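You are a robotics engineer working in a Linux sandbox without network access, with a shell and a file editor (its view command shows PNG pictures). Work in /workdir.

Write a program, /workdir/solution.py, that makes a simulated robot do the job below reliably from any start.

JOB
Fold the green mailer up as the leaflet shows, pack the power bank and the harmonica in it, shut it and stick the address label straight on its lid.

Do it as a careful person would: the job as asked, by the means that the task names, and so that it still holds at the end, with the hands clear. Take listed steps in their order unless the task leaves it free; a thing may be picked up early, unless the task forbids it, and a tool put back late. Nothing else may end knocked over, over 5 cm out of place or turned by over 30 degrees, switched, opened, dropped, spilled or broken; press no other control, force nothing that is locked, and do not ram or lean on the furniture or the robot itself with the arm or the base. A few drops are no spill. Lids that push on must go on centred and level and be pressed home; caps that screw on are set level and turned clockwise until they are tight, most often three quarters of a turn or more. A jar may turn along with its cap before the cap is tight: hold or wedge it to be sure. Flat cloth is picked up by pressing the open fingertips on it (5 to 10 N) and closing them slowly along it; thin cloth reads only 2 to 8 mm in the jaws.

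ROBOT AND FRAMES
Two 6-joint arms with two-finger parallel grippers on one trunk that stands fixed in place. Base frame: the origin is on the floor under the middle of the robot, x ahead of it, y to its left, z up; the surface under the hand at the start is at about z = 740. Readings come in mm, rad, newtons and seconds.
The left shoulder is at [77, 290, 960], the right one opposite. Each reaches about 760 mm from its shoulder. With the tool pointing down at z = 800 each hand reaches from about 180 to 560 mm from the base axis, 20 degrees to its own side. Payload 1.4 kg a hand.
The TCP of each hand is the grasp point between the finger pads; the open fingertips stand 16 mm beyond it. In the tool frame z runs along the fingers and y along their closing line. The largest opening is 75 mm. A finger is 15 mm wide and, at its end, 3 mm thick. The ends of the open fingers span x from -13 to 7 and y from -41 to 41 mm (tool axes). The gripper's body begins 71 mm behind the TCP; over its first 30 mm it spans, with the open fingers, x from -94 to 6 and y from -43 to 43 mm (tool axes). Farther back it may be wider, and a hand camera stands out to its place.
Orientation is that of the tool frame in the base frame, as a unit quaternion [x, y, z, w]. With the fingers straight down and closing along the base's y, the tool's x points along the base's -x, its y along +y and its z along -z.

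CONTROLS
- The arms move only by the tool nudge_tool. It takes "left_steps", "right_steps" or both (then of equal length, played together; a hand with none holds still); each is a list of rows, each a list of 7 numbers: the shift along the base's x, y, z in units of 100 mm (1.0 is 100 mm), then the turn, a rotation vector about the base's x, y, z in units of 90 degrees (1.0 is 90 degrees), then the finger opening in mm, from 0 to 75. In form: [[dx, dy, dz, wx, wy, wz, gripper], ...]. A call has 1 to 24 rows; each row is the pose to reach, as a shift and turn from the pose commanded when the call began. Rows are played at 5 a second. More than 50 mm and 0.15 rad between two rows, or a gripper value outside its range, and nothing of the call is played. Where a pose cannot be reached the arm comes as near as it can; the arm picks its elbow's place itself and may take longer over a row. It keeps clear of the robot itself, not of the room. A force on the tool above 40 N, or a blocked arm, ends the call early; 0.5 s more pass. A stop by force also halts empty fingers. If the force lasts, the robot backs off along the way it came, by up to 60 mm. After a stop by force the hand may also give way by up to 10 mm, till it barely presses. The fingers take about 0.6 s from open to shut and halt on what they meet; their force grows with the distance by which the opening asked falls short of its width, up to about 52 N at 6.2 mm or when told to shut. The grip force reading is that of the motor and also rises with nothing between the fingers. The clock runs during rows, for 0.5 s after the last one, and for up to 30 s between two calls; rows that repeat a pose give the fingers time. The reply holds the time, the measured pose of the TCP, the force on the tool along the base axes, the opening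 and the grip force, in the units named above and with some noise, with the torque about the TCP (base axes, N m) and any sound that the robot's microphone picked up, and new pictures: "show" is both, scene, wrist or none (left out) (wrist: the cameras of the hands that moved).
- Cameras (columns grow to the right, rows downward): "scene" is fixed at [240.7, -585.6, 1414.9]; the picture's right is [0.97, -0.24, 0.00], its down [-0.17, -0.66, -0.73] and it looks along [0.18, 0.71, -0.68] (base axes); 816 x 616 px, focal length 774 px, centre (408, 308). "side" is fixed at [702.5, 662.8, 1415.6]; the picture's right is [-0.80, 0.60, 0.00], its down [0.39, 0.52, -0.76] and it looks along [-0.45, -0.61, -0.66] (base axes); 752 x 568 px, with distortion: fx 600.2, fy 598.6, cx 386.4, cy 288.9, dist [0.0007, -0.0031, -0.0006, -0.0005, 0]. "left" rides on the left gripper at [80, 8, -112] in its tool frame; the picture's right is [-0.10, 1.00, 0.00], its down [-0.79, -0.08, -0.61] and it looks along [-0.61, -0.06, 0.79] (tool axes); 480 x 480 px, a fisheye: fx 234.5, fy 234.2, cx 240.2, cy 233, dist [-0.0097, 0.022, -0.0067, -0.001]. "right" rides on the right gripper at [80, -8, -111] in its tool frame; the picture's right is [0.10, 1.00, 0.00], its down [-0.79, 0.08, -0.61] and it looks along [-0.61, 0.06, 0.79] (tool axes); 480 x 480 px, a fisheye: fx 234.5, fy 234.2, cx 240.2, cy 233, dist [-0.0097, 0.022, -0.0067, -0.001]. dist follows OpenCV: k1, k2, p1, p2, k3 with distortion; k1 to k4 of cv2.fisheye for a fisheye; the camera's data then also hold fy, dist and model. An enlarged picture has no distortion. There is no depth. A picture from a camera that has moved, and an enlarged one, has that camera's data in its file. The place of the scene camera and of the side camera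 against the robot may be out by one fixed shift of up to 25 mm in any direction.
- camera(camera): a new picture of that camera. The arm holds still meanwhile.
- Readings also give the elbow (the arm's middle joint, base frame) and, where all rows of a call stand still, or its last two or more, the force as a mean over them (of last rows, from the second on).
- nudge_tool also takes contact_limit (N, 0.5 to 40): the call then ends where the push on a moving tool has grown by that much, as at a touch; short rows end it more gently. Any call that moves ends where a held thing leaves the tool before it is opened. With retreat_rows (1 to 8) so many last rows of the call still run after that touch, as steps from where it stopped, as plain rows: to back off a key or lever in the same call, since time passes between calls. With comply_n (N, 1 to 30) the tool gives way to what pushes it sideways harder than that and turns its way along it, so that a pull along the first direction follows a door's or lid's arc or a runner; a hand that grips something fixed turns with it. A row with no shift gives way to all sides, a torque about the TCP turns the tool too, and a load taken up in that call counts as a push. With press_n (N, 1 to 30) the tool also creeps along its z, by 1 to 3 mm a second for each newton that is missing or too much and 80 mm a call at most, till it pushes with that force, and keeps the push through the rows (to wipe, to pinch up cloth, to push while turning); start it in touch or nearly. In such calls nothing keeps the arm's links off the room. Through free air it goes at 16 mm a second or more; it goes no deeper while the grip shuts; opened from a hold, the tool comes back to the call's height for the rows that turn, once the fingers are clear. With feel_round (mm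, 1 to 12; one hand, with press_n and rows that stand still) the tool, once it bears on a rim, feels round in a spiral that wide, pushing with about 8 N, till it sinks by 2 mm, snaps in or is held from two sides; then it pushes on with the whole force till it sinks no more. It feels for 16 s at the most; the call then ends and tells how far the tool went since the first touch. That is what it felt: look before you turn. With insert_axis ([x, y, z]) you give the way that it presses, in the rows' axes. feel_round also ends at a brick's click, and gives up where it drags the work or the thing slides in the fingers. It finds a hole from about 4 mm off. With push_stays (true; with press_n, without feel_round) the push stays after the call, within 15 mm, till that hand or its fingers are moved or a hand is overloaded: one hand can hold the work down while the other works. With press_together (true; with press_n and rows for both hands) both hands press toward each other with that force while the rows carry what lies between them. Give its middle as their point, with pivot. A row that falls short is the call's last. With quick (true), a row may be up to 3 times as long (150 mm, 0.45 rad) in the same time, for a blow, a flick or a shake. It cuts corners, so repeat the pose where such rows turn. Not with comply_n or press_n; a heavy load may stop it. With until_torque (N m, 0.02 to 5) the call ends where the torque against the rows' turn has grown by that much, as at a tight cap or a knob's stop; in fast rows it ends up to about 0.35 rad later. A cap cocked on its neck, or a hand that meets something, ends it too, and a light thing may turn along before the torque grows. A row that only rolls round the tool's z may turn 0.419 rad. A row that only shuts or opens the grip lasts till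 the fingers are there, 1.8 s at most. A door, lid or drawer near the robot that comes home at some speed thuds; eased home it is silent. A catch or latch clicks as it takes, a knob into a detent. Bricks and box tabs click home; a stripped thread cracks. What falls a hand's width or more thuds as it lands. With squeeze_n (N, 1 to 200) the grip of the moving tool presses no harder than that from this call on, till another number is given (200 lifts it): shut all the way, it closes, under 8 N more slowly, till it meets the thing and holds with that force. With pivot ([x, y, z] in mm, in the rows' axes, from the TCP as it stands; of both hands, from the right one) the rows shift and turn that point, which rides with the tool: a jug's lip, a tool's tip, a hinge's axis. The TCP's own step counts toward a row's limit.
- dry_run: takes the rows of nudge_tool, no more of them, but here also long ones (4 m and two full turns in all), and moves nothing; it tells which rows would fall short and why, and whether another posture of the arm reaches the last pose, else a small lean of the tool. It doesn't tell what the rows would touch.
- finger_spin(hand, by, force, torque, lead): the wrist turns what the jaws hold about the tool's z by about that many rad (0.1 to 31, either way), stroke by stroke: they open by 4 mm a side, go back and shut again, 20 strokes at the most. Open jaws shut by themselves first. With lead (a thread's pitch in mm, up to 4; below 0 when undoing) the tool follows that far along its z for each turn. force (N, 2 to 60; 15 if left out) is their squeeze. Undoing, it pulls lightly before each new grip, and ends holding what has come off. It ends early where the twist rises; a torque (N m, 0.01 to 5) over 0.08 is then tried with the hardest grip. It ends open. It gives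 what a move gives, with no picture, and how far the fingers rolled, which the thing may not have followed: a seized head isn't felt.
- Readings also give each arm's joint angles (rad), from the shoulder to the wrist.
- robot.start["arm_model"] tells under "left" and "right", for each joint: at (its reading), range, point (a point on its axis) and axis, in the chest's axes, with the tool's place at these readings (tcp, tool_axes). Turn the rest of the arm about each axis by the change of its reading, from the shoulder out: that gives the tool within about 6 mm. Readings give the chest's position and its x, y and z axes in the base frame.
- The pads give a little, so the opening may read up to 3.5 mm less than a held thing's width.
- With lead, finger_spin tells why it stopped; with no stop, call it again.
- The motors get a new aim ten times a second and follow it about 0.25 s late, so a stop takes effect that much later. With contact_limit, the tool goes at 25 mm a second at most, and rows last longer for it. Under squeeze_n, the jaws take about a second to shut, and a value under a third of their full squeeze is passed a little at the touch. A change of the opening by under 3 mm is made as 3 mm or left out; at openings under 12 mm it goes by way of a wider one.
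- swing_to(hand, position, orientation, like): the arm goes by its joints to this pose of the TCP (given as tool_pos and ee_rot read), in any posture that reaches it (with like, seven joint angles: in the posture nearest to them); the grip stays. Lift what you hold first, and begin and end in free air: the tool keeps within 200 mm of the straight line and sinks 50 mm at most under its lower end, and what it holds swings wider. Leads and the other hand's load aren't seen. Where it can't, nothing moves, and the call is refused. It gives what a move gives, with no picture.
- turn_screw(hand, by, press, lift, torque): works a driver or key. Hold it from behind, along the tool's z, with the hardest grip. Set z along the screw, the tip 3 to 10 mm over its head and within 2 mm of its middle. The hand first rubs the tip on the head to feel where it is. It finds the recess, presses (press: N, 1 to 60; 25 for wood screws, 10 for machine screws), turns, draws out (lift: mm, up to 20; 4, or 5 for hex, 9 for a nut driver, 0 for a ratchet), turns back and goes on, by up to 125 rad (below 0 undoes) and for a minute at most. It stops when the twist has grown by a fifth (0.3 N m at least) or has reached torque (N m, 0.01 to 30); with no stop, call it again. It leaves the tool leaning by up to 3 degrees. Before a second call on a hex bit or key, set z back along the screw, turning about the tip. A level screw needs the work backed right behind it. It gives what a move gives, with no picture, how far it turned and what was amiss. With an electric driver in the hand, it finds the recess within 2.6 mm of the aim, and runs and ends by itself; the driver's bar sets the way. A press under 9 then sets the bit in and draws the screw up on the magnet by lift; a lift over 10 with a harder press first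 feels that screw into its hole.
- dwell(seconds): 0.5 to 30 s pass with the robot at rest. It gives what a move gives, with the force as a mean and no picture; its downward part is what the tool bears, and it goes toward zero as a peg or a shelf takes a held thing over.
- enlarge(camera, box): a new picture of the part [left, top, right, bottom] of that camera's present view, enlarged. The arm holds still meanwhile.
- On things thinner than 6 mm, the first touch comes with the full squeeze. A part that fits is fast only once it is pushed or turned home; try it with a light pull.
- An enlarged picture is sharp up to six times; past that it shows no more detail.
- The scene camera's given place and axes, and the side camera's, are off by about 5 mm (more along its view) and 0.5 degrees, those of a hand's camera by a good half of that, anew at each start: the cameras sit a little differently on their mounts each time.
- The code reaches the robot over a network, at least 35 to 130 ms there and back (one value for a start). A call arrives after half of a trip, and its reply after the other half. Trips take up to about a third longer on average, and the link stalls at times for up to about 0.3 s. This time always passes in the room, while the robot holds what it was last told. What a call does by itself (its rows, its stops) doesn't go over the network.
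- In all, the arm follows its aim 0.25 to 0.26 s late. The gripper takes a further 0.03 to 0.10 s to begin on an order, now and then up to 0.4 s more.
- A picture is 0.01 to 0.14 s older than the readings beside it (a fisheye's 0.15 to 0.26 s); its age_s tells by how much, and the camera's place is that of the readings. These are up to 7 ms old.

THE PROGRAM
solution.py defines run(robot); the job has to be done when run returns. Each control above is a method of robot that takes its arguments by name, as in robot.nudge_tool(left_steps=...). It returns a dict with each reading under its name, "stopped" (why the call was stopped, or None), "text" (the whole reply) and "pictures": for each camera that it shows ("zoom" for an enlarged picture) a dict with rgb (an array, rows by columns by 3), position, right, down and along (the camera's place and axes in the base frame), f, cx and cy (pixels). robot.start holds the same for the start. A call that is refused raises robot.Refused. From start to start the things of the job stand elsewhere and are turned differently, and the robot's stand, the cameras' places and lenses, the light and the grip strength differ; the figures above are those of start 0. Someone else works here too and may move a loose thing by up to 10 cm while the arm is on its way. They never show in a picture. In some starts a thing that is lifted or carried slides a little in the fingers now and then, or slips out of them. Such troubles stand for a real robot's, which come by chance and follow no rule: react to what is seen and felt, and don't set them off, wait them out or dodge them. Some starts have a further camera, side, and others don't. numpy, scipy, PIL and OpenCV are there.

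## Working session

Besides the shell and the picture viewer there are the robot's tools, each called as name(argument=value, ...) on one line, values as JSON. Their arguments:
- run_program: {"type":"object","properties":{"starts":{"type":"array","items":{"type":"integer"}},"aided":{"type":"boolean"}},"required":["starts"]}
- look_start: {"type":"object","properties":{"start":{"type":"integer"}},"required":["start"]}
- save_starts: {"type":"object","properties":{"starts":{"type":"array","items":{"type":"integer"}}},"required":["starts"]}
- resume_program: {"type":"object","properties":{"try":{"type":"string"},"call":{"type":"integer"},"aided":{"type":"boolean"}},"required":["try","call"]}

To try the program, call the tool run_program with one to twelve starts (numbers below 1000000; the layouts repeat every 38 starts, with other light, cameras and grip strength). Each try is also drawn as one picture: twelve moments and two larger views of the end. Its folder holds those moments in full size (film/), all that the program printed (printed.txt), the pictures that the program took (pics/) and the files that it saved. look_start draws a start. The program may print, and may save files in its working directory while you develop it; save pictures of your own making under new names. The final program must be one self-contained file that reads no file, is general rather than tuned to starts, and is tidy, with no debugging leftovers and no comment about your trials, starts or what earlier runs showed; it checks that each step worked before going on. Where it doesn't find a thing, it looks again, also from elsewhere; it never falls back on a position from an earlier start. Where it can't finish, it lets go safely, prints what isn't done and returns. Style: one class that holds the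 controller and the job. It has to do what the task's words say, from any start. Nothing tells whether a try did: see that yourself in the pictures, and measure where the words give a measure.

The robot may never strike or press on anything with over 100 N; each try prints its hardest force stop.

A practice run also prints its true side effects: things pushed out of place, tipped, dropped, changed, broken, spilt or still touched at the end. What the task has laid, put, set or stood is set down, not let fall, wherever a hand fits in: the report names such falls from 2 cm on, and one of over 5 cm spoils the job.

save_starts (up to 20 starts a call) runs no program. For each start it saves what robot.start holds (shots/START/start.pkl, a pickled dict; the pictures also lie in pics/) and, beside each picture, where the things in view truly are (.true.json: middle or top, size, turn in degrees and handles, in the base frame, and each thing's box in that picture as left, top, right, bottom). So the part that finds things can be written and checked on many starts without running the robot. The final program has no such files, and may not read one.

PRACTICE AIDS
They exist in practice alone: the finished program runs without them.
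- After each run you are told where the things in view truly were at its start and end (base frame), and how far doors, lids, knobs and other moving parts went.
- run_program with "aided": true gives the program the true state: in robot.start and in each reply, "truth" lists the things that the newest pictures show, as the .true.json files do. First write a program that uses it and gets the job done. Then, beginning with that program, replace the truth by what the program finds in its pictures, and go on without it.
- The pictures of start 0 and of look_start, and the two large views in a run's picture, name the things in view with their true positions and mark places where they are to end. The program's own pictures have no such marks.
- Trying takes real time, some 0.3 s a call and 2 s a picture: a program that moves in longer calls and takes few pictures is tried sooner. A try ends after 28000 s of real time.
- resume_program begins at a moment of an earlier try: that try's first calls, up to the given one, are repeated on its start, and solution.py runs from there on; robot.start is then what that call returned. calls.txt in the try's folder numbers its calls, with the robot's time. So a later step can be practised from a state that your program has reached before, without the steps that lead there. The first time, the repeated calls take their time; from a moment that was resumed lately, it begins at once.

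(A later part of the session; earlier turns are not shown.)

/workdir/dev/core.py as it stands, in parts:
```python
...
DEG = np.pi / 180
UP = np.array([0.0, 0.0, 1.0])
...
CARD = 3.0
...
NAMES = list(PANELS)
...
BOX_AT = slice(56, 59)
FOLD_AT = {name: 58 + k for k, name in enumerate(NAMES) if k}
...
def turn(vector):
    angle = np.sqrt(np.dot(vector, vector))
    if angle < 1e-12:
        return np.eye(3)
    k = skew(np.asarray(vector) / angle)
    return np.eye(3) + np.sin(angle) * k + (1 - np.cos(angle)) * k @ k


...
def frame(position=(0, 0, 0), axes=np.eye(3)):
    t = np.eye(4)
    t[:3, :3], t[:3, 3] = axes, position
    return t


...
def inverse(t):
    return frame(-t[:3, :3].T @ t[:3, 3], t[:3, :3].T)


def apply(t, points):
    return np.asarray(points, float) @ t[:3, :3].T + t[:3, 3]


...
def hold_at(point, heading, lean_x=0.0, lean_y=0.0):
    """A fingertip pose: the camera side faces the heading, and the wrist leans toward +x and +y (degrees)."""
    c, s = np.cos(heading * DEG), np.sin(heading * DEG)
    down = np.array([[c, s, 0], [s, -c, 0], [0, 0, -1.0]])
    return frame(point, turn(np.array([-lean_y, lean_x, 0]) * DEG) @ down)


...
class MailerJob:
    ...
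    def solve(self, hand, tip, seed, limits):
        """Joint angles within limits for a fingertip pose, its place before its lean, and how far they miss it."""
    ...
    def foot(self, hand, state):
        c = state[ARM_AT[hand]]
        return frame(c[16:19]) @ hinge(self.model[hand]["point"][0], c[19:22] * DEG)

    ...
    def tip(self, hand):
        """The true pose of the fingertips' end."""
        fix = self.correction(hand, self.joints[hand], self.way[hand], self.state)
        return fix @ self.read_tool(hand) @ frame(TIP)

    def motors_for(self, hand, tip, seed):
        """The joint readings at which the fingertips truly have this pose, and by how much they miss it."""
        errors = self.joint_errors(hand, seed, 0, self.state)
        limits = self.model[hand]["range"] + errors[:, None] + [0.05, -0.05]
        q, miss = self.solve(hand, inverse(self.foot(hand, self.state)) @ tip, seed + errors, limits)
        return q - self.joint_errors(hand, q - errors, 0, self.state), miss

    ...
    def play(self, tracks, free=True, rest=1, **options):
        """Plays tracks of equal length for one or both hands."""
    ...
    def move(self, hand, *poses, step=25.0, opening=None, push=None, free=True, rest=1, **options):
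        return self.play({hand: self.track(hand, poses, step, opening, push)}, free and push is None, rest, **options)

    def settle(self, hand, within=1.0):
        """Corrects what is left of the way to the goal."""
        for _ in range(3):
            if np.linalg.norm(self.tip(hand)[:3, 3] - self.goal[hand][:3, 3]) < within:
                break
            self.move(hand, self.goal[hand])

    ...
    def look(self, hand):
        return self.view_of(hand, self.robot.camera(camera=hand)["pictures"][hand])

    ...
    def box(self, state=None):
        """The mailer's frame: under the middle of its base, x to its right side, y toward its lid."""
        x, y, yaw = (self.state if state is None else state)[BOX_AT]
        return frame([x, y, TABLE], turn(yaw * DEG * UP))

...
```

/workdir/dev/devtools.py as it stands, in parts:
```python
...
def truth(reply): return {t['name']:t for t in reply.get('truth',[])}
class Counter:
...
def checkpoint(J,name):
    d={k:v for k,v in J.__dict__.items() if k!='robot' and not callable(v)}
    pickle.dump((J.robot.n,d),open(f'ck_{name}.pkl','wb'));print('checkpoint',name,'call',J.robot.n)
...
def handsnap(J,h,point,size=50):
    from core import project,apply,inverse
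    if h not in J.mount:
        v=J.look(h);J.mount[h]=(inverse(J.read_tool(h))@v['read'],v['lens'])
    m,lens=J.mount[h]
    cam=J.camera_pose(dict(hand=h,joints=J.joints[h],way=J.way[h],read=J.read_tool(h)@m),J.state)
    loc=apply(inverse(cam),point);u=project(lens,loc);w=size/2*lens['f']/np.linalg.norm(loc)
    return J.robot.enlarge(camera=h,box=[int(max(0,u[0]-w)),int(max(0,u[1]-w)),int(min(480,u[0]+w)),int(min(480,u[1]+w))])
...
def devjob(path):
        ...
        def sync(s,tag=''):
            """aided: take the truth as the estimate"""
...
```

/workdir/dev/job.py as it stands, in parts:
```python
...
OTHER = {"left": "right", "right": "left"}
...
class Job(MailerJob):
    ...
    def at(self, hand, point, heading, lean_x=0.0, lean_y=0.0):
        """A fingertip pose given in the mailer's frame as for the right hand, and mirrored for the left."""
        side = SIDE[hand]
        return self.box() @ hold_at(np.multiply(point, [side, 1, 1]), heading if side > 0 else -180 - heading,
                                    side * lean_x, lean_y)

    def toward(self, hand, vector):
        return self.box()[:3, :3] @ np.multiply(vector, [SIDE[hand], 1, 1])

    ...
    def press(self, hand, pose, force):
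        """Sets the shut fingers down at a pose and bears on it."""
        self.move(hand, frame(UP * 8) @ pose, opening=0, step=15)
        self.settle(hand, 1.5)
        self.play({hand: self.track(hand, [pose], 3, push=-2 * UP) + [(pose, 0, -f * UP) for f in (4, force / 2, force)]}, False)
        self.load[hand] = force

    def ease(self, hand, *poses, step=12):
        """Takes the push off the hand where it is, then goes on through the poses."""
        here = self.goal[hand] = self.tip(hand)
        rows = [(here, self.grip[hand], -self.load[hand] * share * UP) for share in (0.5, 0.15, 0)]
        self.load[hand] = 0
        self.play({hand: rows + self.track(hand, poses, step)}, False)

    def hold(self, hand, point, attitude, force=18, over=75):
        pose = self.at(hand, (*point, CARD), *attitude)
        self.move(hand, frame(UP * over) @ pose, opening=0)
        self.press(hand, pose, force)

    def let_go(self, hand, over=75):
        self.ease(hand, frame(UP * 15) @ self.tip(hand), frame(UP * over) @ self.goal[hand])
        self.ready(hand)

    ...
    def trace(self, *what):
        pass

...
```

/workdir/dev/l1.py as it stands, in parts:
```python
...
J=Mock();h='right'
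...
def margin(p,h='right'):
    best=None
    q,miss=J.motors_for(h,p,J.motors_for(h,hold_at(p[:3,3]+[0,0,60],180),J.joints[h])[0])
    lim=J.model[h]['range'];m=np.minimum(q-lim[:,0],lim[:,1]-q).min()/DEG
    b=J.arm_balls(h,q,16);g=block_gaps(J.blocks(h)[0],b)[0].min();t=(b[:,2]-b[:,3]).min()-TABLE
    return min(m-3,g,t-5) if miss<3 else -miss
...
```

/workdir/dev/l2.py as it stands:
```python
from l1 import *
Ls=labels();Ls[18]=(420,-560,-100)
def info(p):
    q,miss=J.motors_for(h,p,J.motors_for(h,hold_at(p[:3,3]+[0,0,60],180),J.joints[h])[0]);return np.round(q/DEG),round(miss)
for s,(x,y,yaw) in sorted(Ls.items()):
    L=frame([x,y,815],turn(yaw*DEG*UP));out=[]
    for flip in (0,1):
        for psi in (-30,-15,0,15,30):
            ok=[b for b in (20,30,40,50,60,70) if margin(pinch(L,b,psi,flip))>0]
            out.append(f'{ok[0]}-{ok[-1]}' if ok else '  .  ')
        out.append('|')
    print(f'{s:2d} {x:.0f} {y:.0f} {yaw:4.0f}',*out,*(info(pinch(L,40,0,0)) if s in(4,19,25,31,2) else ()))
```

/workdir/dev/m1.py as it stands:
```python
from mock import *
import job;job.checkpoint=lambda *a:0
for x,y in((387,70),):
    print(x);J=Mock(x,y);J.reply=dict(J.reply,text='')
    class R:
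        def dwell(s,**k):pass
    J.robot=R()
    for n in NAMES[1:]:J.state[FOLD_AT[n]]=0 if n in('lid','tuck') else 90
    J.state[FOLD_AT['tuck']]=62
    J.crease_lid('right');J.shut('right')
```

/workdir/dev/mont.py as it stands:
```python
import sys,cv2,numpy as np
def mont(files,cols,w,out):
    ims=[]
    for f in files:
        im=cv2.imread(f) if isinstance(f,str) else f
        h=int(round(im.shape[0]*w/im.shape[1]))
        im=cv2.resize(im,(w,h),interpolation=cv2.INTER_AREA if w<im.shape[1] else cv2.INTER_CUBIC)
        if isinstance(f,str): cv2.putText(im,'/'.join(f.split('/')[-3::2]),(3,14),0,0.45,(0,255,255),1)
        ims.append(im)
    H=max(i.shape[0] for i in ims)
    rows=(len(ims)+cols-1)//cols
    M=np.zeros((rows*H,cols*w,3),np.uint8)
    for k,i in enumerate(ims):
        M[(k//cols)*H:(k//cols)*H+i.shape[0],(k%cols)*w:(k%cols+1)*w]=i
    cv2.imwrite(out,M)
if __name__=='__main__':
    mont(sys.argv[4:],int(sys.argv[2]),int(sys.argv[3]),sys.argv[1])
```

```bash
cd /workdir/dev; python3 - <<'E'
s=open('core.py').read()
s=s.replace("""        q, miss = self.solve(hand, inverse(self.foot(hand, self.state)) @ tip, seed + errors, limits)
""","""        target = inverse(self.foot(hand, self.state)) @ tip
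        q, miss = self.solve(hand, target, seed + errors, limits)
        if miss > 5:
            q, miss = min((q, miss), self.solve(hand, target, np.r_[q[0], 0.3, 1.9, 0, 1.57, 0], limits), key=lambda found: found[1])
""")
open('core.py','w').write(s)
s=open('l1.py').read()
s=s.replace("J.motors_for(h,hold_at(p[:3,3]+[0,0,60],180),J.joints[h])[0]","np.r_[0,.3,1.9,0,1.57,0]");open('l1.py','w').write(s)
E
python3 l2.py | awk 'NR>6' | cut -c1-85; python3 l1.py | awk 'NR>6' | grep -v "psi -\?[679][05]"
```

```text
 0 443 -248 -102 20-70 20-70 30-70 30-70 40-70 |   .     .   40-70 40-70 40-70 |
 1 491 -417  -82 30-70 30-70 20-70 20-20   .   | 30-70 20-70 20-70 20-70 20-70 |
 2 345 -424 -111 40-70 50-70 50-70 50-70 50-70 | 40-70 50-70 50-70 50-70 60-70 | [ -7
 3 539 -350  -64 30-70 20-60 20-20   .     .   | 20-70 20-70 20-70 20-70 20-60 |
 4 610 -425  -59 20-30 20-20   .     .     .   | 20-70 20-70 20-70 20-50   .   | [ -2
 5 440 -437  -59   .     .     .     .     .   | 30-70 20-70 20-70 20-70 40-60 |
 6 389 -367 -118 20-70 20-70 30-70 40-70 50-70 |   .   70-70 40-70 40-70 50-70 |
 7 461 -427 -117 20-70 20-70 30-70 30-70 30-70 | 20-70 30-70 30-70 30-70 30-70 |
 8 567 -286  -95 20-70 20-70 20-70 20-70 20-70 | 20-70 20-70 20-70 20-70 20-70 |
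 9 475 -526  -71 30-30   .     .     .     .   | 20-70 20-70 20-70 20-70   .   |
10 415 -309  -53 40-70   .     .     .     .   | 40-70 30-70 20-70 20-70 20-70 |
11 417 -278  -69 40-70 40-70 40-70 70-70   .   | 40-70 40-70 30-70 20-70 20-70 |
12 498 -347  -93 20-70 20-70 30-70 30-70 20-70 | 30-70 30-70 30-70 20-70 20-70 |
13 366 -397  -73 50-70   .     .     .     .   | 40-70 40-70 30-70 40-70 30-70 |
14 553 -331  -99 20-70 20-70 20-70 20-70 20-70 | 20-70 20-70 20-70 20-70 20-70 |
15 439 -323  -72 40-70 40-70 40-70   .     .   | 40-70 30-70 30-70 20-70 20-70 |
16 550 -247  -59 20-70 20-70 20-70 20-20   .   | 20-70 20-70 20-70 20-70 20-70 |
17 563 -273  -89 20-70 20-70 20-70 20-70 20-70 | 20-70 20-70 20-70 20-70 20-70 |
18 420 -560 -100 30-70 30-70 30-70   .     .   | 40-70 30-70 30-70 30-70 20-70 |
19 656 -240 -111 20-40 20-60 20-70 20-70 20-70 |   .   20-20 20-50 20-70 20-70 | [ 20
20 391 -357  -71 40-70 50-70   .     .     .   | 40-70 40-70 30-70 20-70 20-70 |
21 627 -462 -102 20-70 20-70 20-70 20-70 20-70 | 20-70 20-70 20-70 20-70 20-70 |
22 523 -353  -76 30-70 30-70 20-70 20-30   .   | 30-70 20-70 20-70 20-70 20-70 |
23 406 -373  -94 30-70 40-70 40-70 30-70 70-70 | 40-70 40-70 40-70 30-70 30-70 |
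24 511 -294 -115 20-70 20-70 20-70 20-70 30-70 |   .     .   20-70 30-70 30-70 |
25 631 -493  -63 20-30 20-20   .     .     .   | 20-70 20-70 20-60 20-20   .   | [ -2
26 488 -223 -106 20-70 20-70 20-70 20-70 30-70 |   .     .   20-70 30-70 30-70 |
27 623 -291  -71 20-70 20-70 20-70 20-70 20-20 | 20-70 20-70 20-70 20-70 20-60 |
28 607 -338 -122 20-50 20-70 20-70 20-70 20-70 |   .   20-20 20-40 20-70 20-70 |
29 359 -351  -85 40-70 50-70 50-70 60-70   .   | 50-70 50-70 40-70 40-70 40-70 |
30 470 -540  -63 20-20   .     .     .     .   | 20-70 20-70 20-70 20-60   .   |
31 286 -507  -55   .     .     .     .     .   |   .     .   60-70 50-70 70-70 | [ -6
32 541 -286  -98 20-70 20-70 20-70 20-70 20-70 | 20-70 20-70 20-70 20-70 20-70 |
33 524 -374  -64 30-70 20-40 20-20   .     .   | 20-70 20-70 20-70 20-70 20-60 |
34 477 -400 -110 20-70 20-70 30-70 30-70 30-70 | 20-70 30-70 30-70 30-70 20-70 |
35 494 -435  -77 30-70 30-70 20-30   .     .   | 30-70 20-70 20-70 20-70 20-70 |
36 612 -290  -61 20-70 20-70 20-40 20-20   .   | 20-70 20-70 20-70 20-70 20-50 |
37 517 -400 -107 20-70 20-70 20-70 30-70 20-70 | 20-70 20-70 20-70 20-70 20-70 |
beta 20 flip 0
  psi -30 bad 16  [12, 12, -1, -16, 13]
  psi 0 bad 19  [-38, -34, -32, -31, 0]
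  psi 30 bad 27  [-5, -52, -54, -51, -14]
  psi 45 bad 28  [-7, -5, -46, -40, -1]
beta 20 flip 1
  psi -30 bad 20  [-10, -13, -14, -16, -9]
  psi 0 bad 13  [-42, -48, -4, -6, -10]
  psi 30 bad 15  [-7, -4, -29, -22, 0]
  psi 45 bad 18  [-6, -5, -3, 2, 0]
beta 35 flip 0
  psi -30 bad 12  [26, 21, -1, -23, 26]
  psi 0 bad 14  [12, 12, 10, 7, 42]
  psi 30 bad 23  [-2, -1, 2, 5, 24]
  psi 45 bad 24  [-18, -19, -16, -11, 17]
beta 35 flip 1
  psi -30 bad 11 [0, 2, 6, 13, 19, 20, 24, 26, 28, 29, 31] [-14, -18, -20, -22, -14]
  psi 0 bad 4 [2, 6, 29, 31] [0, -7, -10, -12, -4]
  psi 30 bad 7 [2, 4, 6, 9, 25, 30, 31] [-22, -15, -7, -3, 7]
  psi 45 bad 13  [-2, 1, 2, 0, 10]
beta 50 flip 0
  psi -30 bad 7 [4, 5, 9, 19, 25, 30, 31] [38, 17, -1, -20, 17]
  psi 0 bad 13  [38, 51, 50, 43, 55]
  psi 30 bad 21  [15, 29, 43, 51, 39]
  psi 45 bad 23  [11, 21, 33, 37, 32]
beta 50 flip 1
  psi -30 bad 8 [0, 6, 7, 19, 24, 26, 28, 31] [-15, -20, -23, -25, -16]
  psi 0 bad 2 [28, 31] [-4, -9, -12, -15, -6]
  psi 30 bad 6 [2, 4, 9, 25, 30, 31] [10, 0, -5, -8, 3]
  psi 45 bad 13  [16, 2, 0, -6, 6]
```

```bash
cd /workdir; cat >> dev/job.py <<'E'

    def label_pinch(self, label, slope, flip, y=-27.0, z=0.0):
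        """The pose of fingers that come down on a label's near end at a slope, one above it and one below."""
        level = np.array([[1, 0, 0], [0, 0, 1], [0, -1, 0.0]]) @ turn(np.pi * flip * UP)
        return label @ frame([0, y, z], turn([-slope * DEG, 0, 0]) @ level)
E
cat > solution.py <<'E'
import sys
sys.path.insert(0,'/workdir/dev')
from job import *
from devtools import *
def run(robot):
    J=devjob('/workdir/runs/059_start29/ck_l.pkl')(robot);J.obstacles={}
    J.look('left');J.sync('shut');h='right'
    def lab(tag):
        t=truth(J.robot.last).get('address label');print(tag,J.robot.n,t and {k:v for k,v in t.items() if k not in('name','box')},J.reply['right_opening'],J.reply['right_contact_force'])
    def shot(tag,p,size=130):
        handsnap(J,'right',p,size);lab(tag);handsnap(J,'left',p,size)
    L=frame([359,-351,815],turn(-85*DEG*UP))
    J.move(h,hold_at([330,-330,900],180),opening=60);J.look(h);lab('above')
    J.move('left',hold_at([340,-60,860],90,0,55),opening=70)
    p=J.label_pinch(L,50,0,z=1)
    J.move(h,frame(UP*20)@p@frame([0,0,-50]),opening=38);J.move(h,p@frame([0,0,-30]));J.settle(h,1)
    shot('before',L[:3,3])
    J.move(h,p@frame([0,0,1]),step=8);J.settle(h,1);shot('in',L[:3,3])
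    J.play({h:[(p@frame([0,0,z]),o,None) for z,o in((1,30),(1,24),(0,16),(-2,8),(-3,0),(-3,0),(-3,0))]},False);shot('shut',L[:3,3])
    for s in (25,50,80):
        J.move(h,frame(L[:3,:3]@[0,.36*s,.77*s])@p@frame([0,0,-3]),step=4,free=False);shot('peel',L[:3,3]+[0,0,20])
    checkpoint(J,'m')
    B=J.box()@frame([20,0,58.5])
    q=J.label_pinch(B,50,0,y=-3,z=80)
    J.move(h,frame(UP*30)@J.goal[h],free=False)
    J.move('left',J.at('left',(170,0,110),-90,55,0))
    J.move(h,frame(UP*20)@q,q,free=False);J.settle(h);shot('over',B[:3,3]+[0,0,40],160)
    checkpoint(J,'n')
E
cd dev; python3 - <<'E'
from l1 import *
for p,h in((hold_at([340,-60,860],90,0,55),'left'),(hold_at([330,-330,900],180),'right')):print(margin(p,h))
J.state[BOX_AT]=[378,71,-88];print(margin(J.at('left',(170,0,110),-90,55,0),'left'))
E
```

```text
[[-148.0  173.0]
 [ -88.0  118.0]
 [   2.0  175.0]
 [ -88.0   88.0]
 [   2.0  178.0]
 [-118.0  118.0]]
45.77655749498095
23.014131836750817
26.32413696836594
```

```bash
cd /workdir; sed -i 's/hold_at(\[340,-60,860\],90,0,55)/hold_at([380,-140,850],90,0,55)/' solution.py
```

```text
(no output)
```

resume_program(try="runs/059_start29", call=536, aided=true)

```text
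start 29: the program ran to its end; ended at 1008 s after 38 calls; force stops 0; side effects: parcel label is still touched; picture: runs/060_start29/film.png
truly, at the start (base frame, mm): green mailer middle [404.0, -6.0, 741.0], turned -78.0 degrees; power bank middle [446.0, 327.0, 749.0], turned -57.0 degrees; green mailer inside top [408.0, -6.0, 743.0], turned -78.0 degrees; harmonica middle [325.0, 286.0, 749.0], turned -133.0 degrees; address label middle [359.0, -351.0, 815.0], turned -85.0 degrees; green mailer right front ear middle [345.0, -148.0, 741.0], turned to -0.0 degrees (shut 90.0, open 0.0); green mailer left inner wall middle [364.0, 186.0, 741.0], turned to 0.0 degrees (shut 90.0, open 0.0); green mailer left wall top middle [370.0, 155.0, 741.0], turned to 0.0 degrees (shut 90.0, open 0.0); green mailer front wall middle [318.0, -24.0, 741.0], turned to 0.0 degrees (shut 90.0, open 0.0); green mailer left outer wall middle [377.0, 123.0, 741.0], turned to -0.0 degrees (shut 90.0, open 0.0); green mailer right outer wall middle [431.0, -136.0, 741.0], turned to -0.0 degrees (shut 90.0, open 0.0); green mailer right wall top middle [438.0, -168.0, 741.0], turned to 0.0 degrees (shut 90.0, open 0.0); green mailer left back ear middle [463.0, 135.0, 741.0], turned to 0.0 degrees (shut 90.0, open 0.0); green mailer right inner wall middle [445.0, -199.0, 741.0], turned to 0.0 degrees (shut 90.0, open 0.0); green mailer left front ear middle [293.0, 99.0, 741.0], turned to -0.0 degrees (shut 90.0, open 0.0); green mailer right back ear middle [515.0, -112.0, 741.0], turned to 0.0 degrees (shut 90.0, open 0.0)
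truly, at the end (base frame, mm): green mailer middle [378.0, 71.0, 741.0], turned -88.0 degrees; power bank middle [371.0, 115.0, 752.0], turned 2.0 degrees; green mailer inside top [382.0, 71.0, 743.0], turned -88.0 degrees; harmonica middle [380.0, 42.0, 752.0], turned -178.0 degrees; address label middle [393.0, 49.0, 854.0], turned -88.0 degrees; green mailer lid middle [379.0, 71.0, 797.0], turned to 91.5 degrees (shut 90.0, open 0.0); green mailer left wall top middle [375.0, 171.0, 799.0], turned to 93.6 degrees (shut 90.0, open 0.0); green mailer left outer wall middle [375.0, 174.0, 771.0], turned to 89.5 degrees (shut 90.0, open 0.0); green mailer left inner wall middle [375.0, 167.0, 771.0], turned to 85.7 degrees (shut 90.0, open 0.0); green mailer right wall top middle [382.0, -29.0, 799.0], turned to 94.6 degrees (shut 90.0, open 0.0); green mailer left lid wing middle [376.0, 161.0, 776.0], turned to 93.9 degrees (shut 90.0, open 0.0); green mailer tuck flap middle [322.0, 69.0, 769.0], turned to 88.0 degrees (shut 90.0, open 0.0); green mailer front wall middle [319.0, 69.0, 770.0], turned to 89.3 degrees (shut 90.0, open 0.0); green mailer right lid wing middle [382.0, -20.0, 776.0], turned to 93.5 degrees (shut 90.0, open 0.0); green mailer back wall middle [437.0, 73.0, 771.0], turned to 90.8 degrees (shut 90.0, open 0.0); green mailer right inner wall middle [382.0, -25.0, 770.0], turned to 84.7 degrees (shut 90.0, open 0.0)
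truly, parts that move: green mailer right front ear turns from 90 (shut) to 0 (open) degrees: -0 at the start, -0 to -0 on the way, -0 at the end; green mailer left inner wall turns from 90 (shut) to 0 (open) degrees: 0 at the start, 0 to 85.7 on the way, 85.7 at the end; green mailer left wall top turns from 90 (shut) to 0 (open) degrees: 0 at the start, 0 to 93.6 on the way, 93.6 at the end; green mailer front wall turns from 90 (shut) to 0 (open) degrees: 0 at the start, 0 to 89.5 on the way, 89.3 at the end; green mailer left outer wall turns from 90 (shut) to 0 (open) degrees: -0 at the start, -0 to 89.5 on the way, 89.5 at the end; green mailer right outer wall turns from 90 (shut) to 0 (open) degrees: -0 at the start, -0 to 89.6 on the way, 89.6 at the end; green mailer right wall top turns from 90 (shut) to 0 (open) degrees: 0 at the start, 0 to 94.6 on the way, 94.6 at the end; green mailer left back ear turns from 90 (shut) to 0 (open) degrees: 0 at the start, 0 to 0 on the way, 0 at the end
shut #537 [378.0, 71.0, 741.0] -88.0 0 {'Lwing': 93.9, 'Rwing': 93.5, 'lid': 91.5}
above 539 {'centre': [359.0, -351.0, 815.0], 'size': [56.0, 84.0, 0.0], 'yaw': -85.0, 'tilt': 0, 'foot_top_z': [814.0, 816.0]} 60.5 [-8.3, 2.1, -2.0]
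before 546 {'centre': [359.0, -351.0, 815.0], 'size': [56.0, 84.0, 0.0], 'yaw': -85.0, 'tilt': 0, 'foot_top_z': [814.0, 816.0]} 38.5 [-3.0, -0.2, 2.6]
in 553 {'centre': [359.0, -351.0, 815.0], 'size': [56.0, 84.0, 0.0], 'yaw': -85.0, 'tilt': 0, 'foot_top_z': [814.0, 816.0]} 38.5 [2.5, -2.7, -6.3]
shut 556 {'centre': [365.0, -351.0, 826.0], 'size': [56.0, 84.0, 0.0], 'yaw': -84.0, 'tilt': 0, 'foot_top_z': [815.0, 836.0]} 0.2 [4.0, 2.3, 0.9]
peel 559 {'centre': [366.0, -352.0, 830.0], 'size': [56.0, 84.0, 0.0], 'yaw': -85.0, 'tilt': 16, 'foot_top_z': [815.0, 845.0]} 0.2 [1.6, -2.5, -6.7]
peel 562 {'centre': [371.0, -351.0, 838.0], 'size': [56.0, 84.0, 0.0], 'yaw': -85.0, 'tilt': 31, 'foot_top_z': [815.0, 862.0]} 0.2 [0.4, -2.6, -6.2]
peel 565 {'centre': [372.0, -350.0, 850.0], 'size': [56.0, 84.0, 0.0], 'yaw': -85.0, 'tilt': 55, 'foot_top_z': [815.0, 884.0]} 0.2 [0.9, -3.1, -5.6]
checkpoint m call 566
over 573 {'centre': [393.0, 49.0, 854.0], 'size': [56.0, 84.0, 0.0], 'yaw': -88.0, 'tilt': 54, 'foot_top_z': [820.0, 888.0]} 0.2 [-2.6, -2.0, -1.8]
checkpoint n call 574
```

```bash
cd /workdir; python3 dev/mont.py view/a.png 4 320 runs/060_start29/pics/*zoom.png $(ls runs/060_start29/pics/*right.png | tail -2)
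```

```text
(no output)
```

View /workdir/view/a.png

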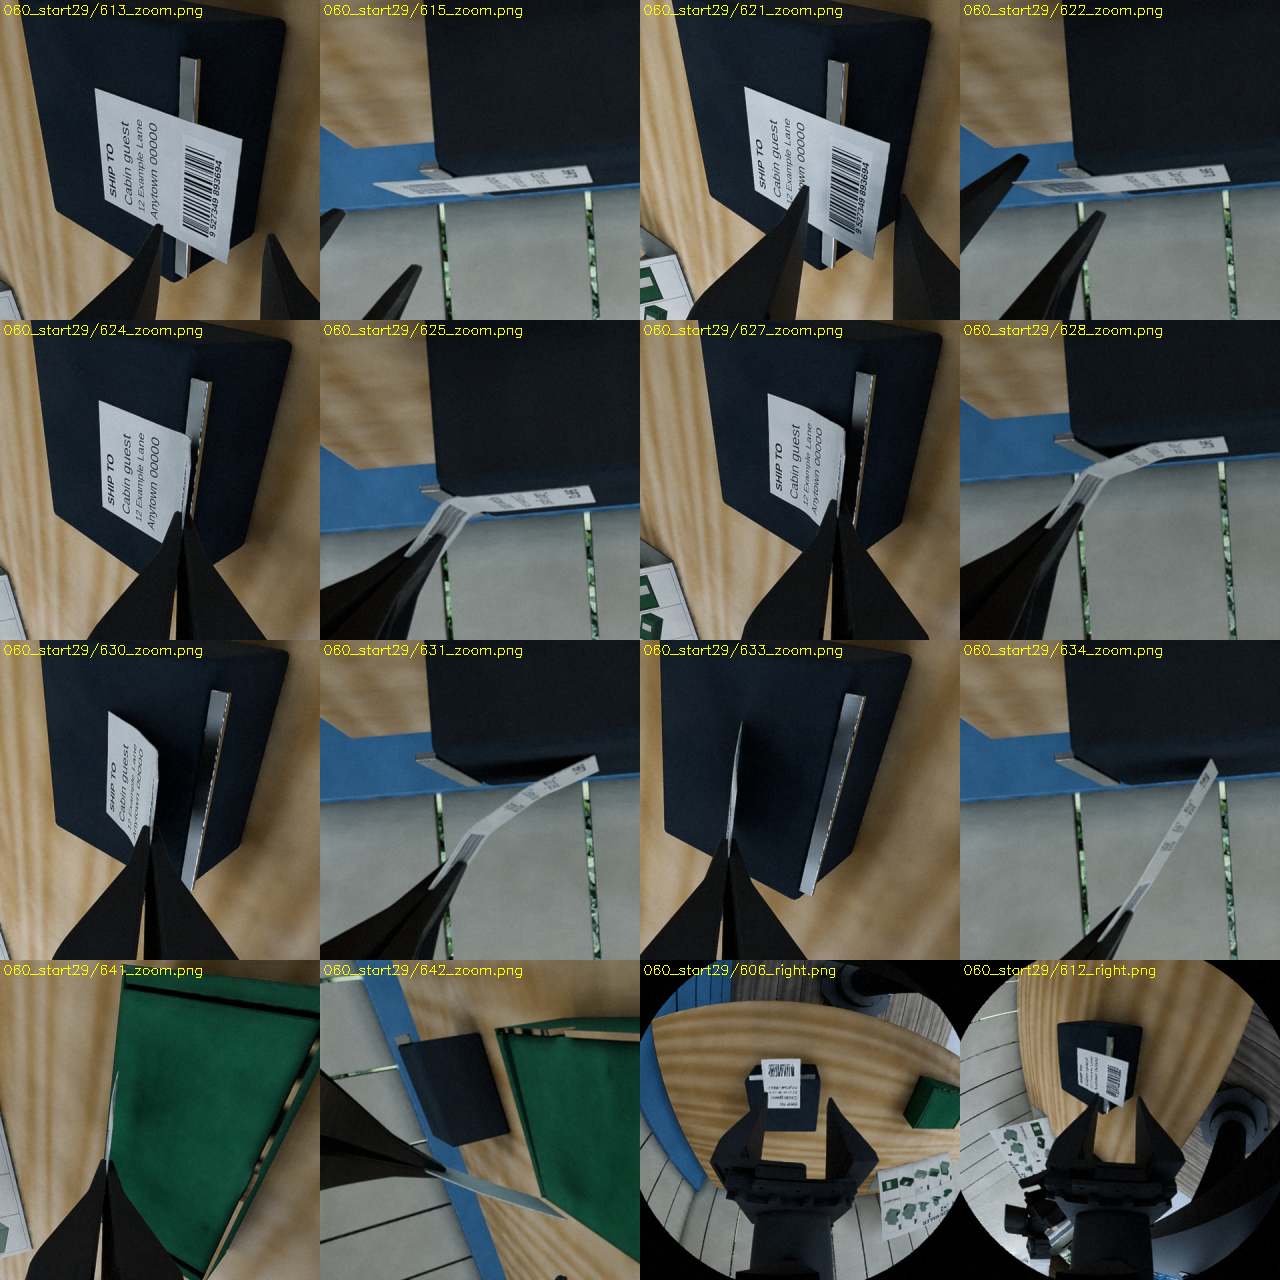

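```bash
cd /workdir; cat >> dev/job.py <<'E'

    def lay_label(self, hand, slope, flip):
        """Sets the label's far end on the lid, lays it down toward the fingers and lets the other hand press it on."""
        other, place = OTHER[hand], self.box() @ frame([20, 0, 58.6])

        def pose(middle, far, over=0.0):
            angles = np.array([slope, middle, far]) * DEG
            return self.label_pinch(place, slope, flip, 42 - np.cos(angles) @ [16, 28, 28], over + np.sin(angles) @ [16, 28, 28])

        self.move(hand, pose(slope + 4, slope + 5, 40), pose(slope + 4, slope + 5, 8), step=15, free=False)
        self.settle(hand)
        self.move(hand, pose(slope + 4, slope + 5), pose(0.7 * slope, 0.5 * slope), pose(0.4 * slope, 0), pose(8, 0), step=3, free=False)
        self.trace("label down", hand)
        self.hold(other, (-20, 26), (0, 32, 10), 7, over=40, height=58.6)
        self.trace("label held", other)
        self.move(hand, self.goal[hand], opening=12, rest=2, free=False)
        self.trace("label open", hand)
        self.move(hand, frame(self.toward(hand, [0, -35, 6])) @ self.goal[hand], self.goal[hand] @ frame([0, 0, -80]), step=4, free=False)
        self.trace("label left", hand)
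        self.move(hand, frame(self.toward(hand, [170, 0, 30])) @ self.goal[hand])
        self.ease(other, frame(UP * 15) @ self.tip(other))
        for x, y in ((0, 0), (0, -28), (-18, -30), (18, -30), (18, 0), (18, 30), (-18, 30), (-18, 0)):
            self.press(other, self.at(other, (-20 + x, y, 58.6), 0, 32, 0), 7)
            self.trace("pressed", other)
            self.ease(other, frame(UP * 12) @ self.tip(other))
        self.let_go(other, 50)
E
python3 - <<'E'
s=open('/workdir/dev/job.py').read()
s=s.replace("""force=18, over=75):
        pose = self.at(hand, (*point, CARD), *attitude)""","""force=18, over=75, height=CARD):
        pose = self.at(hand, (*point, height), *attitude)""")
open('/workdir/dev/job.py','w').write(s)
s=open('/workdir/dev/m1.py').read()
s=s[:s.index("    for n in NAMES")]+"""    for n in NAMES[1:]:J.state[FOLD_AT[n]]=90
    J.lay_label('right',50,0)
"""
open('/workdir/dev/m1.py','w').write(s)
E
cd dev; python3 m1.py; cd ..; cat > solution.py <<'E'
import sys
sys.path.insert(0,'/workdir/dev')
from job import *
from devtools import *
def run(robot):
    J=devjob('/workdir/runs/060_start29/ck_n.pkl')(robot);J.obstacles={}
    def lab(tag,hand):
        t=truth(J.robot.last).get('address label')
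        if t:print(tag,J.robot.n,apply(inverse(J.box()),t['centre']),t['yaw'],t['tilt'],t['foot_top_z'],J.robot.last['text'].count('heard'))
        if tag.startswith('label'):handsnap(J,'right',apply(J.box(),[20,0,65]),130);handsnap(J,'left',apply(J.box(),[20,0,65]),130)
    J.trace=lab
    J.lay_label('right',50,0);J.robot.dwell(seconds=5)
    lab('label end','left');J.look('left');J.sync();print(J.robot.last['text'][-1500:])
E
```

```text
387
  lay_label:598/hold:73 arms 0 [44,10,109]
```

resume_program(try="runs/060_start29", call=574, aided=true)

```text
start 29: the program crashed; ended at 1095 s after 59 calls; force stops 0; side effects: none; picture: runs/061_start29/film.png
truly, at the start (base frame, mm): green mailer middle [404.0, -6.0, 741.0], turned -78.0 degrees; power bank middle [446.0, 327.0, 749.0], turned -57.0 degrees; green mailer inside top [408.0, -6.0, 743.0], turned -78.0 degrees; harmonica middle [325.0, 286.0, 749.0], turned -133.0 degrees; address label middle [359.0, -351.0, 815.0], turned -85.0 degrees; green mailer right front ear middle [345.0, -148.0, 741.0], turned to -0.0 degrees (shut 90.0, open 0.0); green mailer left inner wall middle [364.0, 186.0, 741.0], turned to 0.0 degrees (shut 90.0, open 0.0); green mailer left wall top middle [370.0, 155.0, 741.0], turned to 0.0 degrees (shut 90.0, open 0.0); green mailer front wall middle [318.0, -24.0, 741.0], turned to 0.0 degrees (shut 90.0, open 0.0); green mailer left outer wall middle [377.0, 123.0, 741.0], turned to -0.0 degrees (shut 90.0, open 0.0); green mailer right outer wall middle [431.0, -136.0, 741.0], turned to -0.0 degrees (shut 90.0, open 0.0); green mailer right wall top middle [438.0, -168.0, 741.0], turned to 0.0 degrees (shut 90.0, open 0.0); green mailer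 left back ear middle [463.0, 135.0, 741.0], turned to 0.0 degrees (shut 90.0, open 0.0); green mailer right inner wall middle [445.0, -199.0, 741.0], turned to 0.0 degrees (shut 90.0, open 0.0); green mailer left front ear middle [293.0, 99.0, 741.0], turned to -0.0 degrees (shut 90.0, open 0.0); green mailer right back ear middle [515.0, -112.0, 741.0], turned to 0.0 degrees (shut 90.0, open 0.0)
truly, at the end (base frame, mm): address label middle [381.0, 47.0, 799.0], turned -88.0 degrees; green mailer right wall top middle [382.0, -30.0, 799.0], turned to 94.6 degrees (shut 90.0, open 0.0); green mailer left wall top middle [375.0, 170.0, 799.0], turned to 93.6 degrees (shut 90.0, open 0.0); green mailer right front ear middle [349.0, -31.0, 769.0], turned to 89.5 degrees (shut 90.0, open 0.0); green mailer right outer wall middle [382.0, -34.0, 771.0], turned to 89.6 degrees (shut 90.0, open 0.0); green mailer left front ear middle [342.0, 169.0, 769.0], turned to 89.5 degrees (shut 90.0, open 0.0); green mailer left outer wall middle [375.0, 173.0, 771.0], turned to 89.5 degrees (shut 90.0, open 0.0); green mailer right lid wing middle [382.0, -21.0, 776.0], turned to 93.5 degrees (shut 90.0, open 0.0); green mailer right inner wall middle [382.0, -27.0, 770.0], turned to 84.7 degrees (shut 90.0, open 0.0); green mailer left inner wall middle [376.0, 166.0, 771.0], turned to 85.7 degrees (shut 90.0, open 0.0); green mailer left lid wing middle [376.0, 160.0, 776.0], turned to 93.8 degrees (shut 90.0, open 0.0); green mailer lid middle [379.0, 70.0, 797.0], turned to 91.5 degrees (shut 90.0, open 0.0); green mailer front wall middle [319.0, 68.0, 770.0], turned to 89.4 degrees (shut 90.0, open 0.0); green mailer tuck flap middle [323.0, 68.0, 769.0], turned to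 88.0 degrees (shut 90.0, open 0.0); green mailer back wall middle [437.0, 72.0, 771.0], turned to 90.8 degrees (shut 90.0, open 0.0); label feeder middle [400.0, -347.0, 777.0], turned -85.0 degrees
truly, parts that move: green mailer right front ear turns from 90 (shut) to 0 (open) degrees: -0 at the start, -0 to 89.5 on the way, 89.5 at the end; green mailer left inner wall turns from 90 (shut) to 0 (open) degrees: 0 at the start, 0 to 85.7 on the way, 85.7 at the end; green mailer left wall top turns from 90 (shut) to 0 (open) degrees: 0 at the start, 0 to 93.6 on the way, 93.6 at the end; green mailer front wall turns from 90 (shut) to 0 (open) degrees: 0 at the start, 0 to 89.4 on the way, 89.4 at the end; green mailer left outer wall turns from 90 (shut) to 0 (open) degrees: -0 at the start, -0 to 89.5 on the way, 89.5 at the end; green mailer right outer wall turns from 90 (shut) to 0 (open) degrees: -0 at the start, -0 to 89.6 on the way, 89.6 at the end; green mailer right wall top turns from 90 (shut) to 0 (open) degrees: 0 at the start, 0 to 94.6 on the way, 94.6 at the end; green mailer left back ear turns from 90 (shut) to 0 (open) degrees: 0 at the start, 0 to 0 on the way, 0 at the end
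label down 579 [23.3  7.2 74.0] -88.0 10 [800.0, 828.0] 0
label held 584 [23.2  6.2 73.0] -88.0 12 [799.0, 828.0] 0
label open 587 [23.2  4.2 71.0] -88.0 23 [799.0, 823.0] 0
label left 591 [23.1  2.2 63.0] -88.0 8 [799.0, 807.0] 0
pressed 600 [23.1  1.2 59.0] -88.0 2 [797.0, 801.0] 0
pressed 603 [23.1  1.2 59.0] -88.0 2 [797.0, 801.0] 0
pressed 608 [23.1  1.2 59.0] -88.0 2 [797.0, 801.0] 0
pressed 611 [23.1  1.2 59.0] -88.0 2 [797.0, 801.0] 0
pressed 615 [23.1  1.2 59.0] -88.0 2 [797.0, 801.0] 0
pressed 618 [23.1  1.2 59.0] -88.0 2 [797.0, 801.0] 0
pressed 621 [24.1  2.2 59.0] -88.0 2 [797.0, 801.0] 0
pressed 626 [24.1  2.2 59.0] -88.0 2 [797.0, 801.0] 0
label end 630 [24.1  2.2 59.0] -88.0 2 [797.0, 801.0] 0
Traceback (most recent call last):
  File "solution.py", line 13, in run
    lab('label end','left');J.look('left');J.sync();print(J.robot.last['text'][-1500:])
                                           ~~~~~~^^
  File "/workdir/dev/devtools.py", line 81, in sync
    T=truth(s.reply);b=T['green mailer'];old=s.state[56:59].copy()
                       ~^^^^^^^^^^^^^^^^
KeyError: 'green mailer'
```

```bash
cd /workdir; python3 dev/mont.py view/a.png 4 320 runs/061_start29/pics/*zoom.png $(ls runs/061_start29/pics/*left.png | tail -1) runs/061_start29/film/11*
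```

```text
(no output)
```

View /workdir/view/a.png

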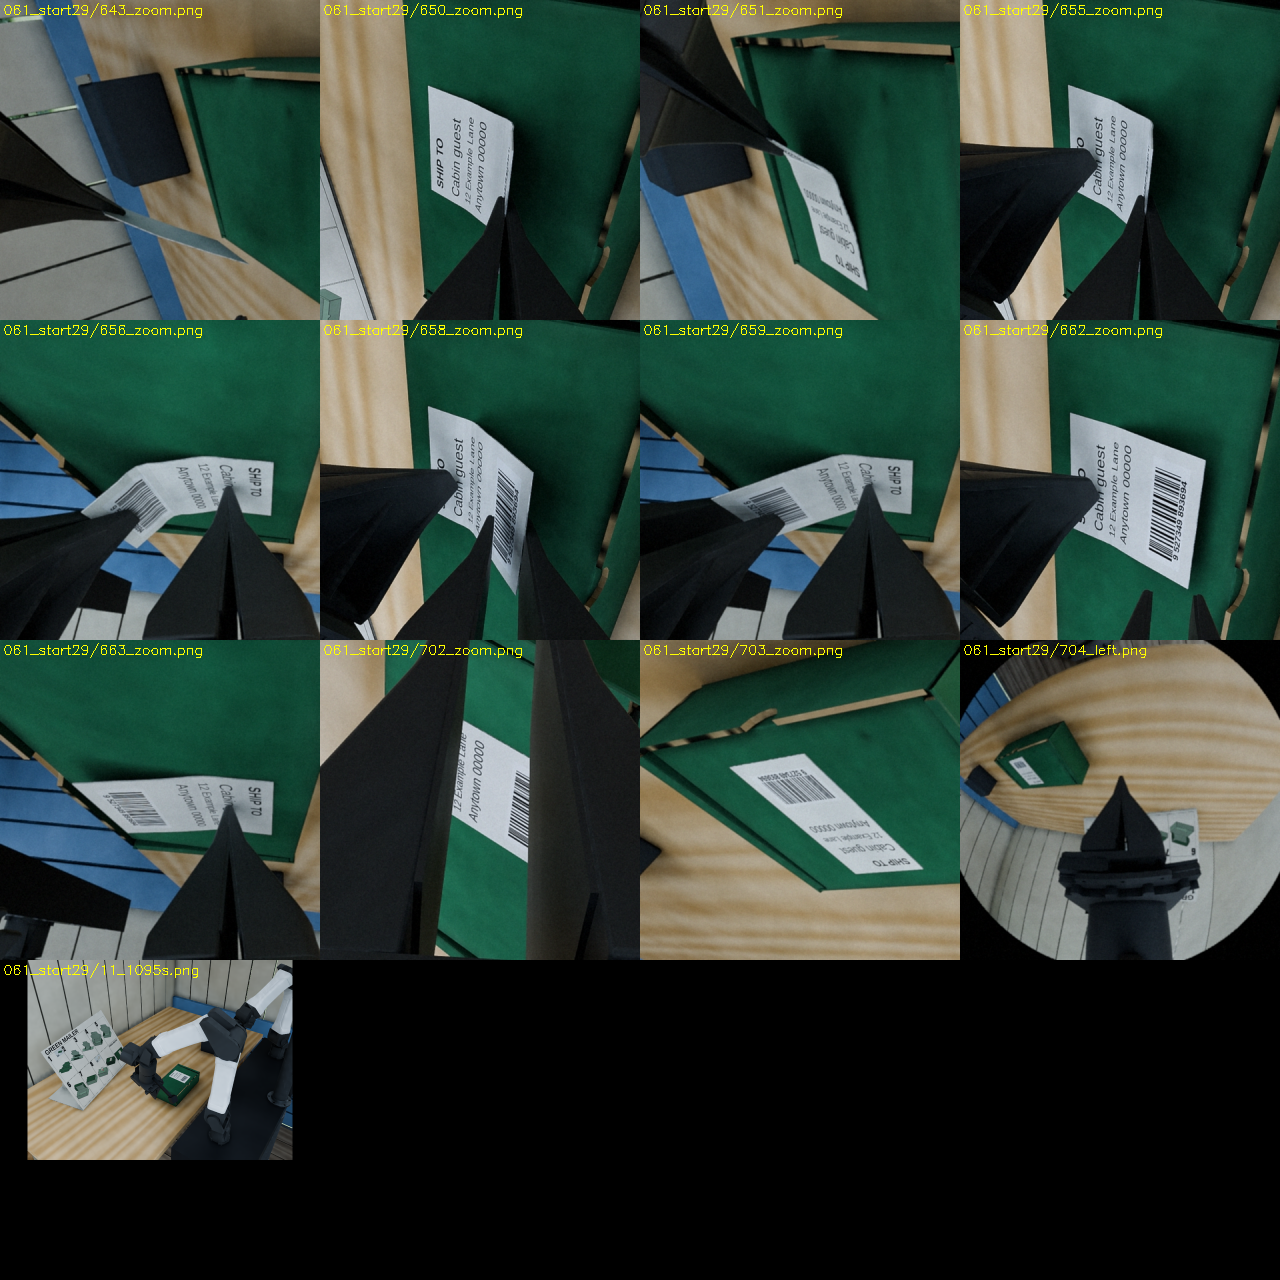

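```bash
cd /workdir; python3 dev/mont.py view/a.png 4 400 $(for s in 1 3 4 13 18 23 24 31 32 33 34 30; do echo shots/$s/pics/000_scene.png; done); cat dev/cam.py dev/lay.py dev/leaf.py
```

```text
import cv2,numpy as np,json
def load(path):
    c=json.load(open(path[:-4]+'.json'))
    for k in ('position','right','down','along'): c[k]=np.array(c[k],float)
    c['rgb']=cv2.imread(path)[:,:,::-1].copy()
    return c
def project(c,P):
    P=np.asarray(P,float)
    d=P-c['position']
    x=d@c['right'];y=d@c['down'];z=d@c['along']
    f=c['f'];fy=c.get('fy',f)
    if c.get('model')=='fisheye':
        r=np.hypot(x,y)+1e-9;th=np.arctan2(r,z);k=c['dist']
        td=th*(1+k[0]*th**2+k[1]*th**4+k[2]*th**6+k[3]*th**8)
        return np.stack([c['cx']+f*td*x/r,c['cy']+fy*td*y/r],-1)
    x=x/z;y=y/z
    if c.get('model')=='radial':
        k1,k2,p1,p2,k3=c['dist'];r2=x*x+y*y;g=1+k1*r2+k2*r2*r2+k3*r2**3
        x,y=x*g+2*p1*x*y+p2*(r2+2*x*x),y*g+p1*(r2+2*y*y)+2*p2*x*y
    return np.stack([c['cx']+f*x,c['cy']+fy*y],-1)
def ortho(c,o,ex,ey,xr,yr,s):
    xs=np.arange(xr[0],xr[1],1/s);ys=np.arange(yr[1],yr[0],-1/s)
    X,Y=np.meshgrid(xs,ys)
    P=np.array(o)+X[...,None]*np.array(ex)+Y[...,None]*np.array(ey)
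    uv=project(c,P).astype(np.float32)-0.5
    return cv2.remap(c['rgb'],uv[...,0],uv[...,1],cv2.INTER_CUBIC)
def save(p,im): cv2.imwrite(p,im[:,:,::-1] if im.ndim==3 else im)
import json,glob,numpy as np,cv2,sys
sys.path.insert(0,'dev')
from cam import *
ims=[]
for s in range(38):
    T={}
    for f in glob.glob(f'shots/{s}/pics/*.true.json'):
        for t in json.load(open(f))['things']:T[t['name']]=t
    g=lambda n:(T[n]['centre'][:2],T[n]['yaw']) if n in T else None
    print(s,*[('%4d %4d %4d |'%(*g(n)[0],g(n)[1]) if g(n) else ' none |') for n in('green mailer','power bank','harmonica','address label')])
    c=load(f'shots/{s}/pics/000_side.png');d=load(f'shots/{s}/pics/000_scene.png')
    a=ortho(c,[0,0,740],[0,-1,0],[1,0,0],(-650,650),(50,950),0.2);b=ortho(d,[0,0,740],[0,-1,0],[1,0,0],(-650,650),(50,950),0.2)
    m=np.where((b.sum(2)>a.sum(2)*0.9)[...,None],b,a).copy()
    cv2.putText(m,str(s),(3,14),0,0.5,(255,255,0),1)
    for x in(200,400,600):cv2.line(m,(126,int((950-x)*.2)),(134,int((950-x)*.2)),(255,0,0))
    ims.append(m)
ims+=[ims[0]*0]*4
save('view/a.png',np.vstack([np.hstack(ims[i*6:i*6+6]) for i in range(7)]))
import cv2,numpy as np,json
im=cv2.imread('runs/003_start0/pics/004_zoom.png')
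cv2.imwrite('view/a.png',im)
```

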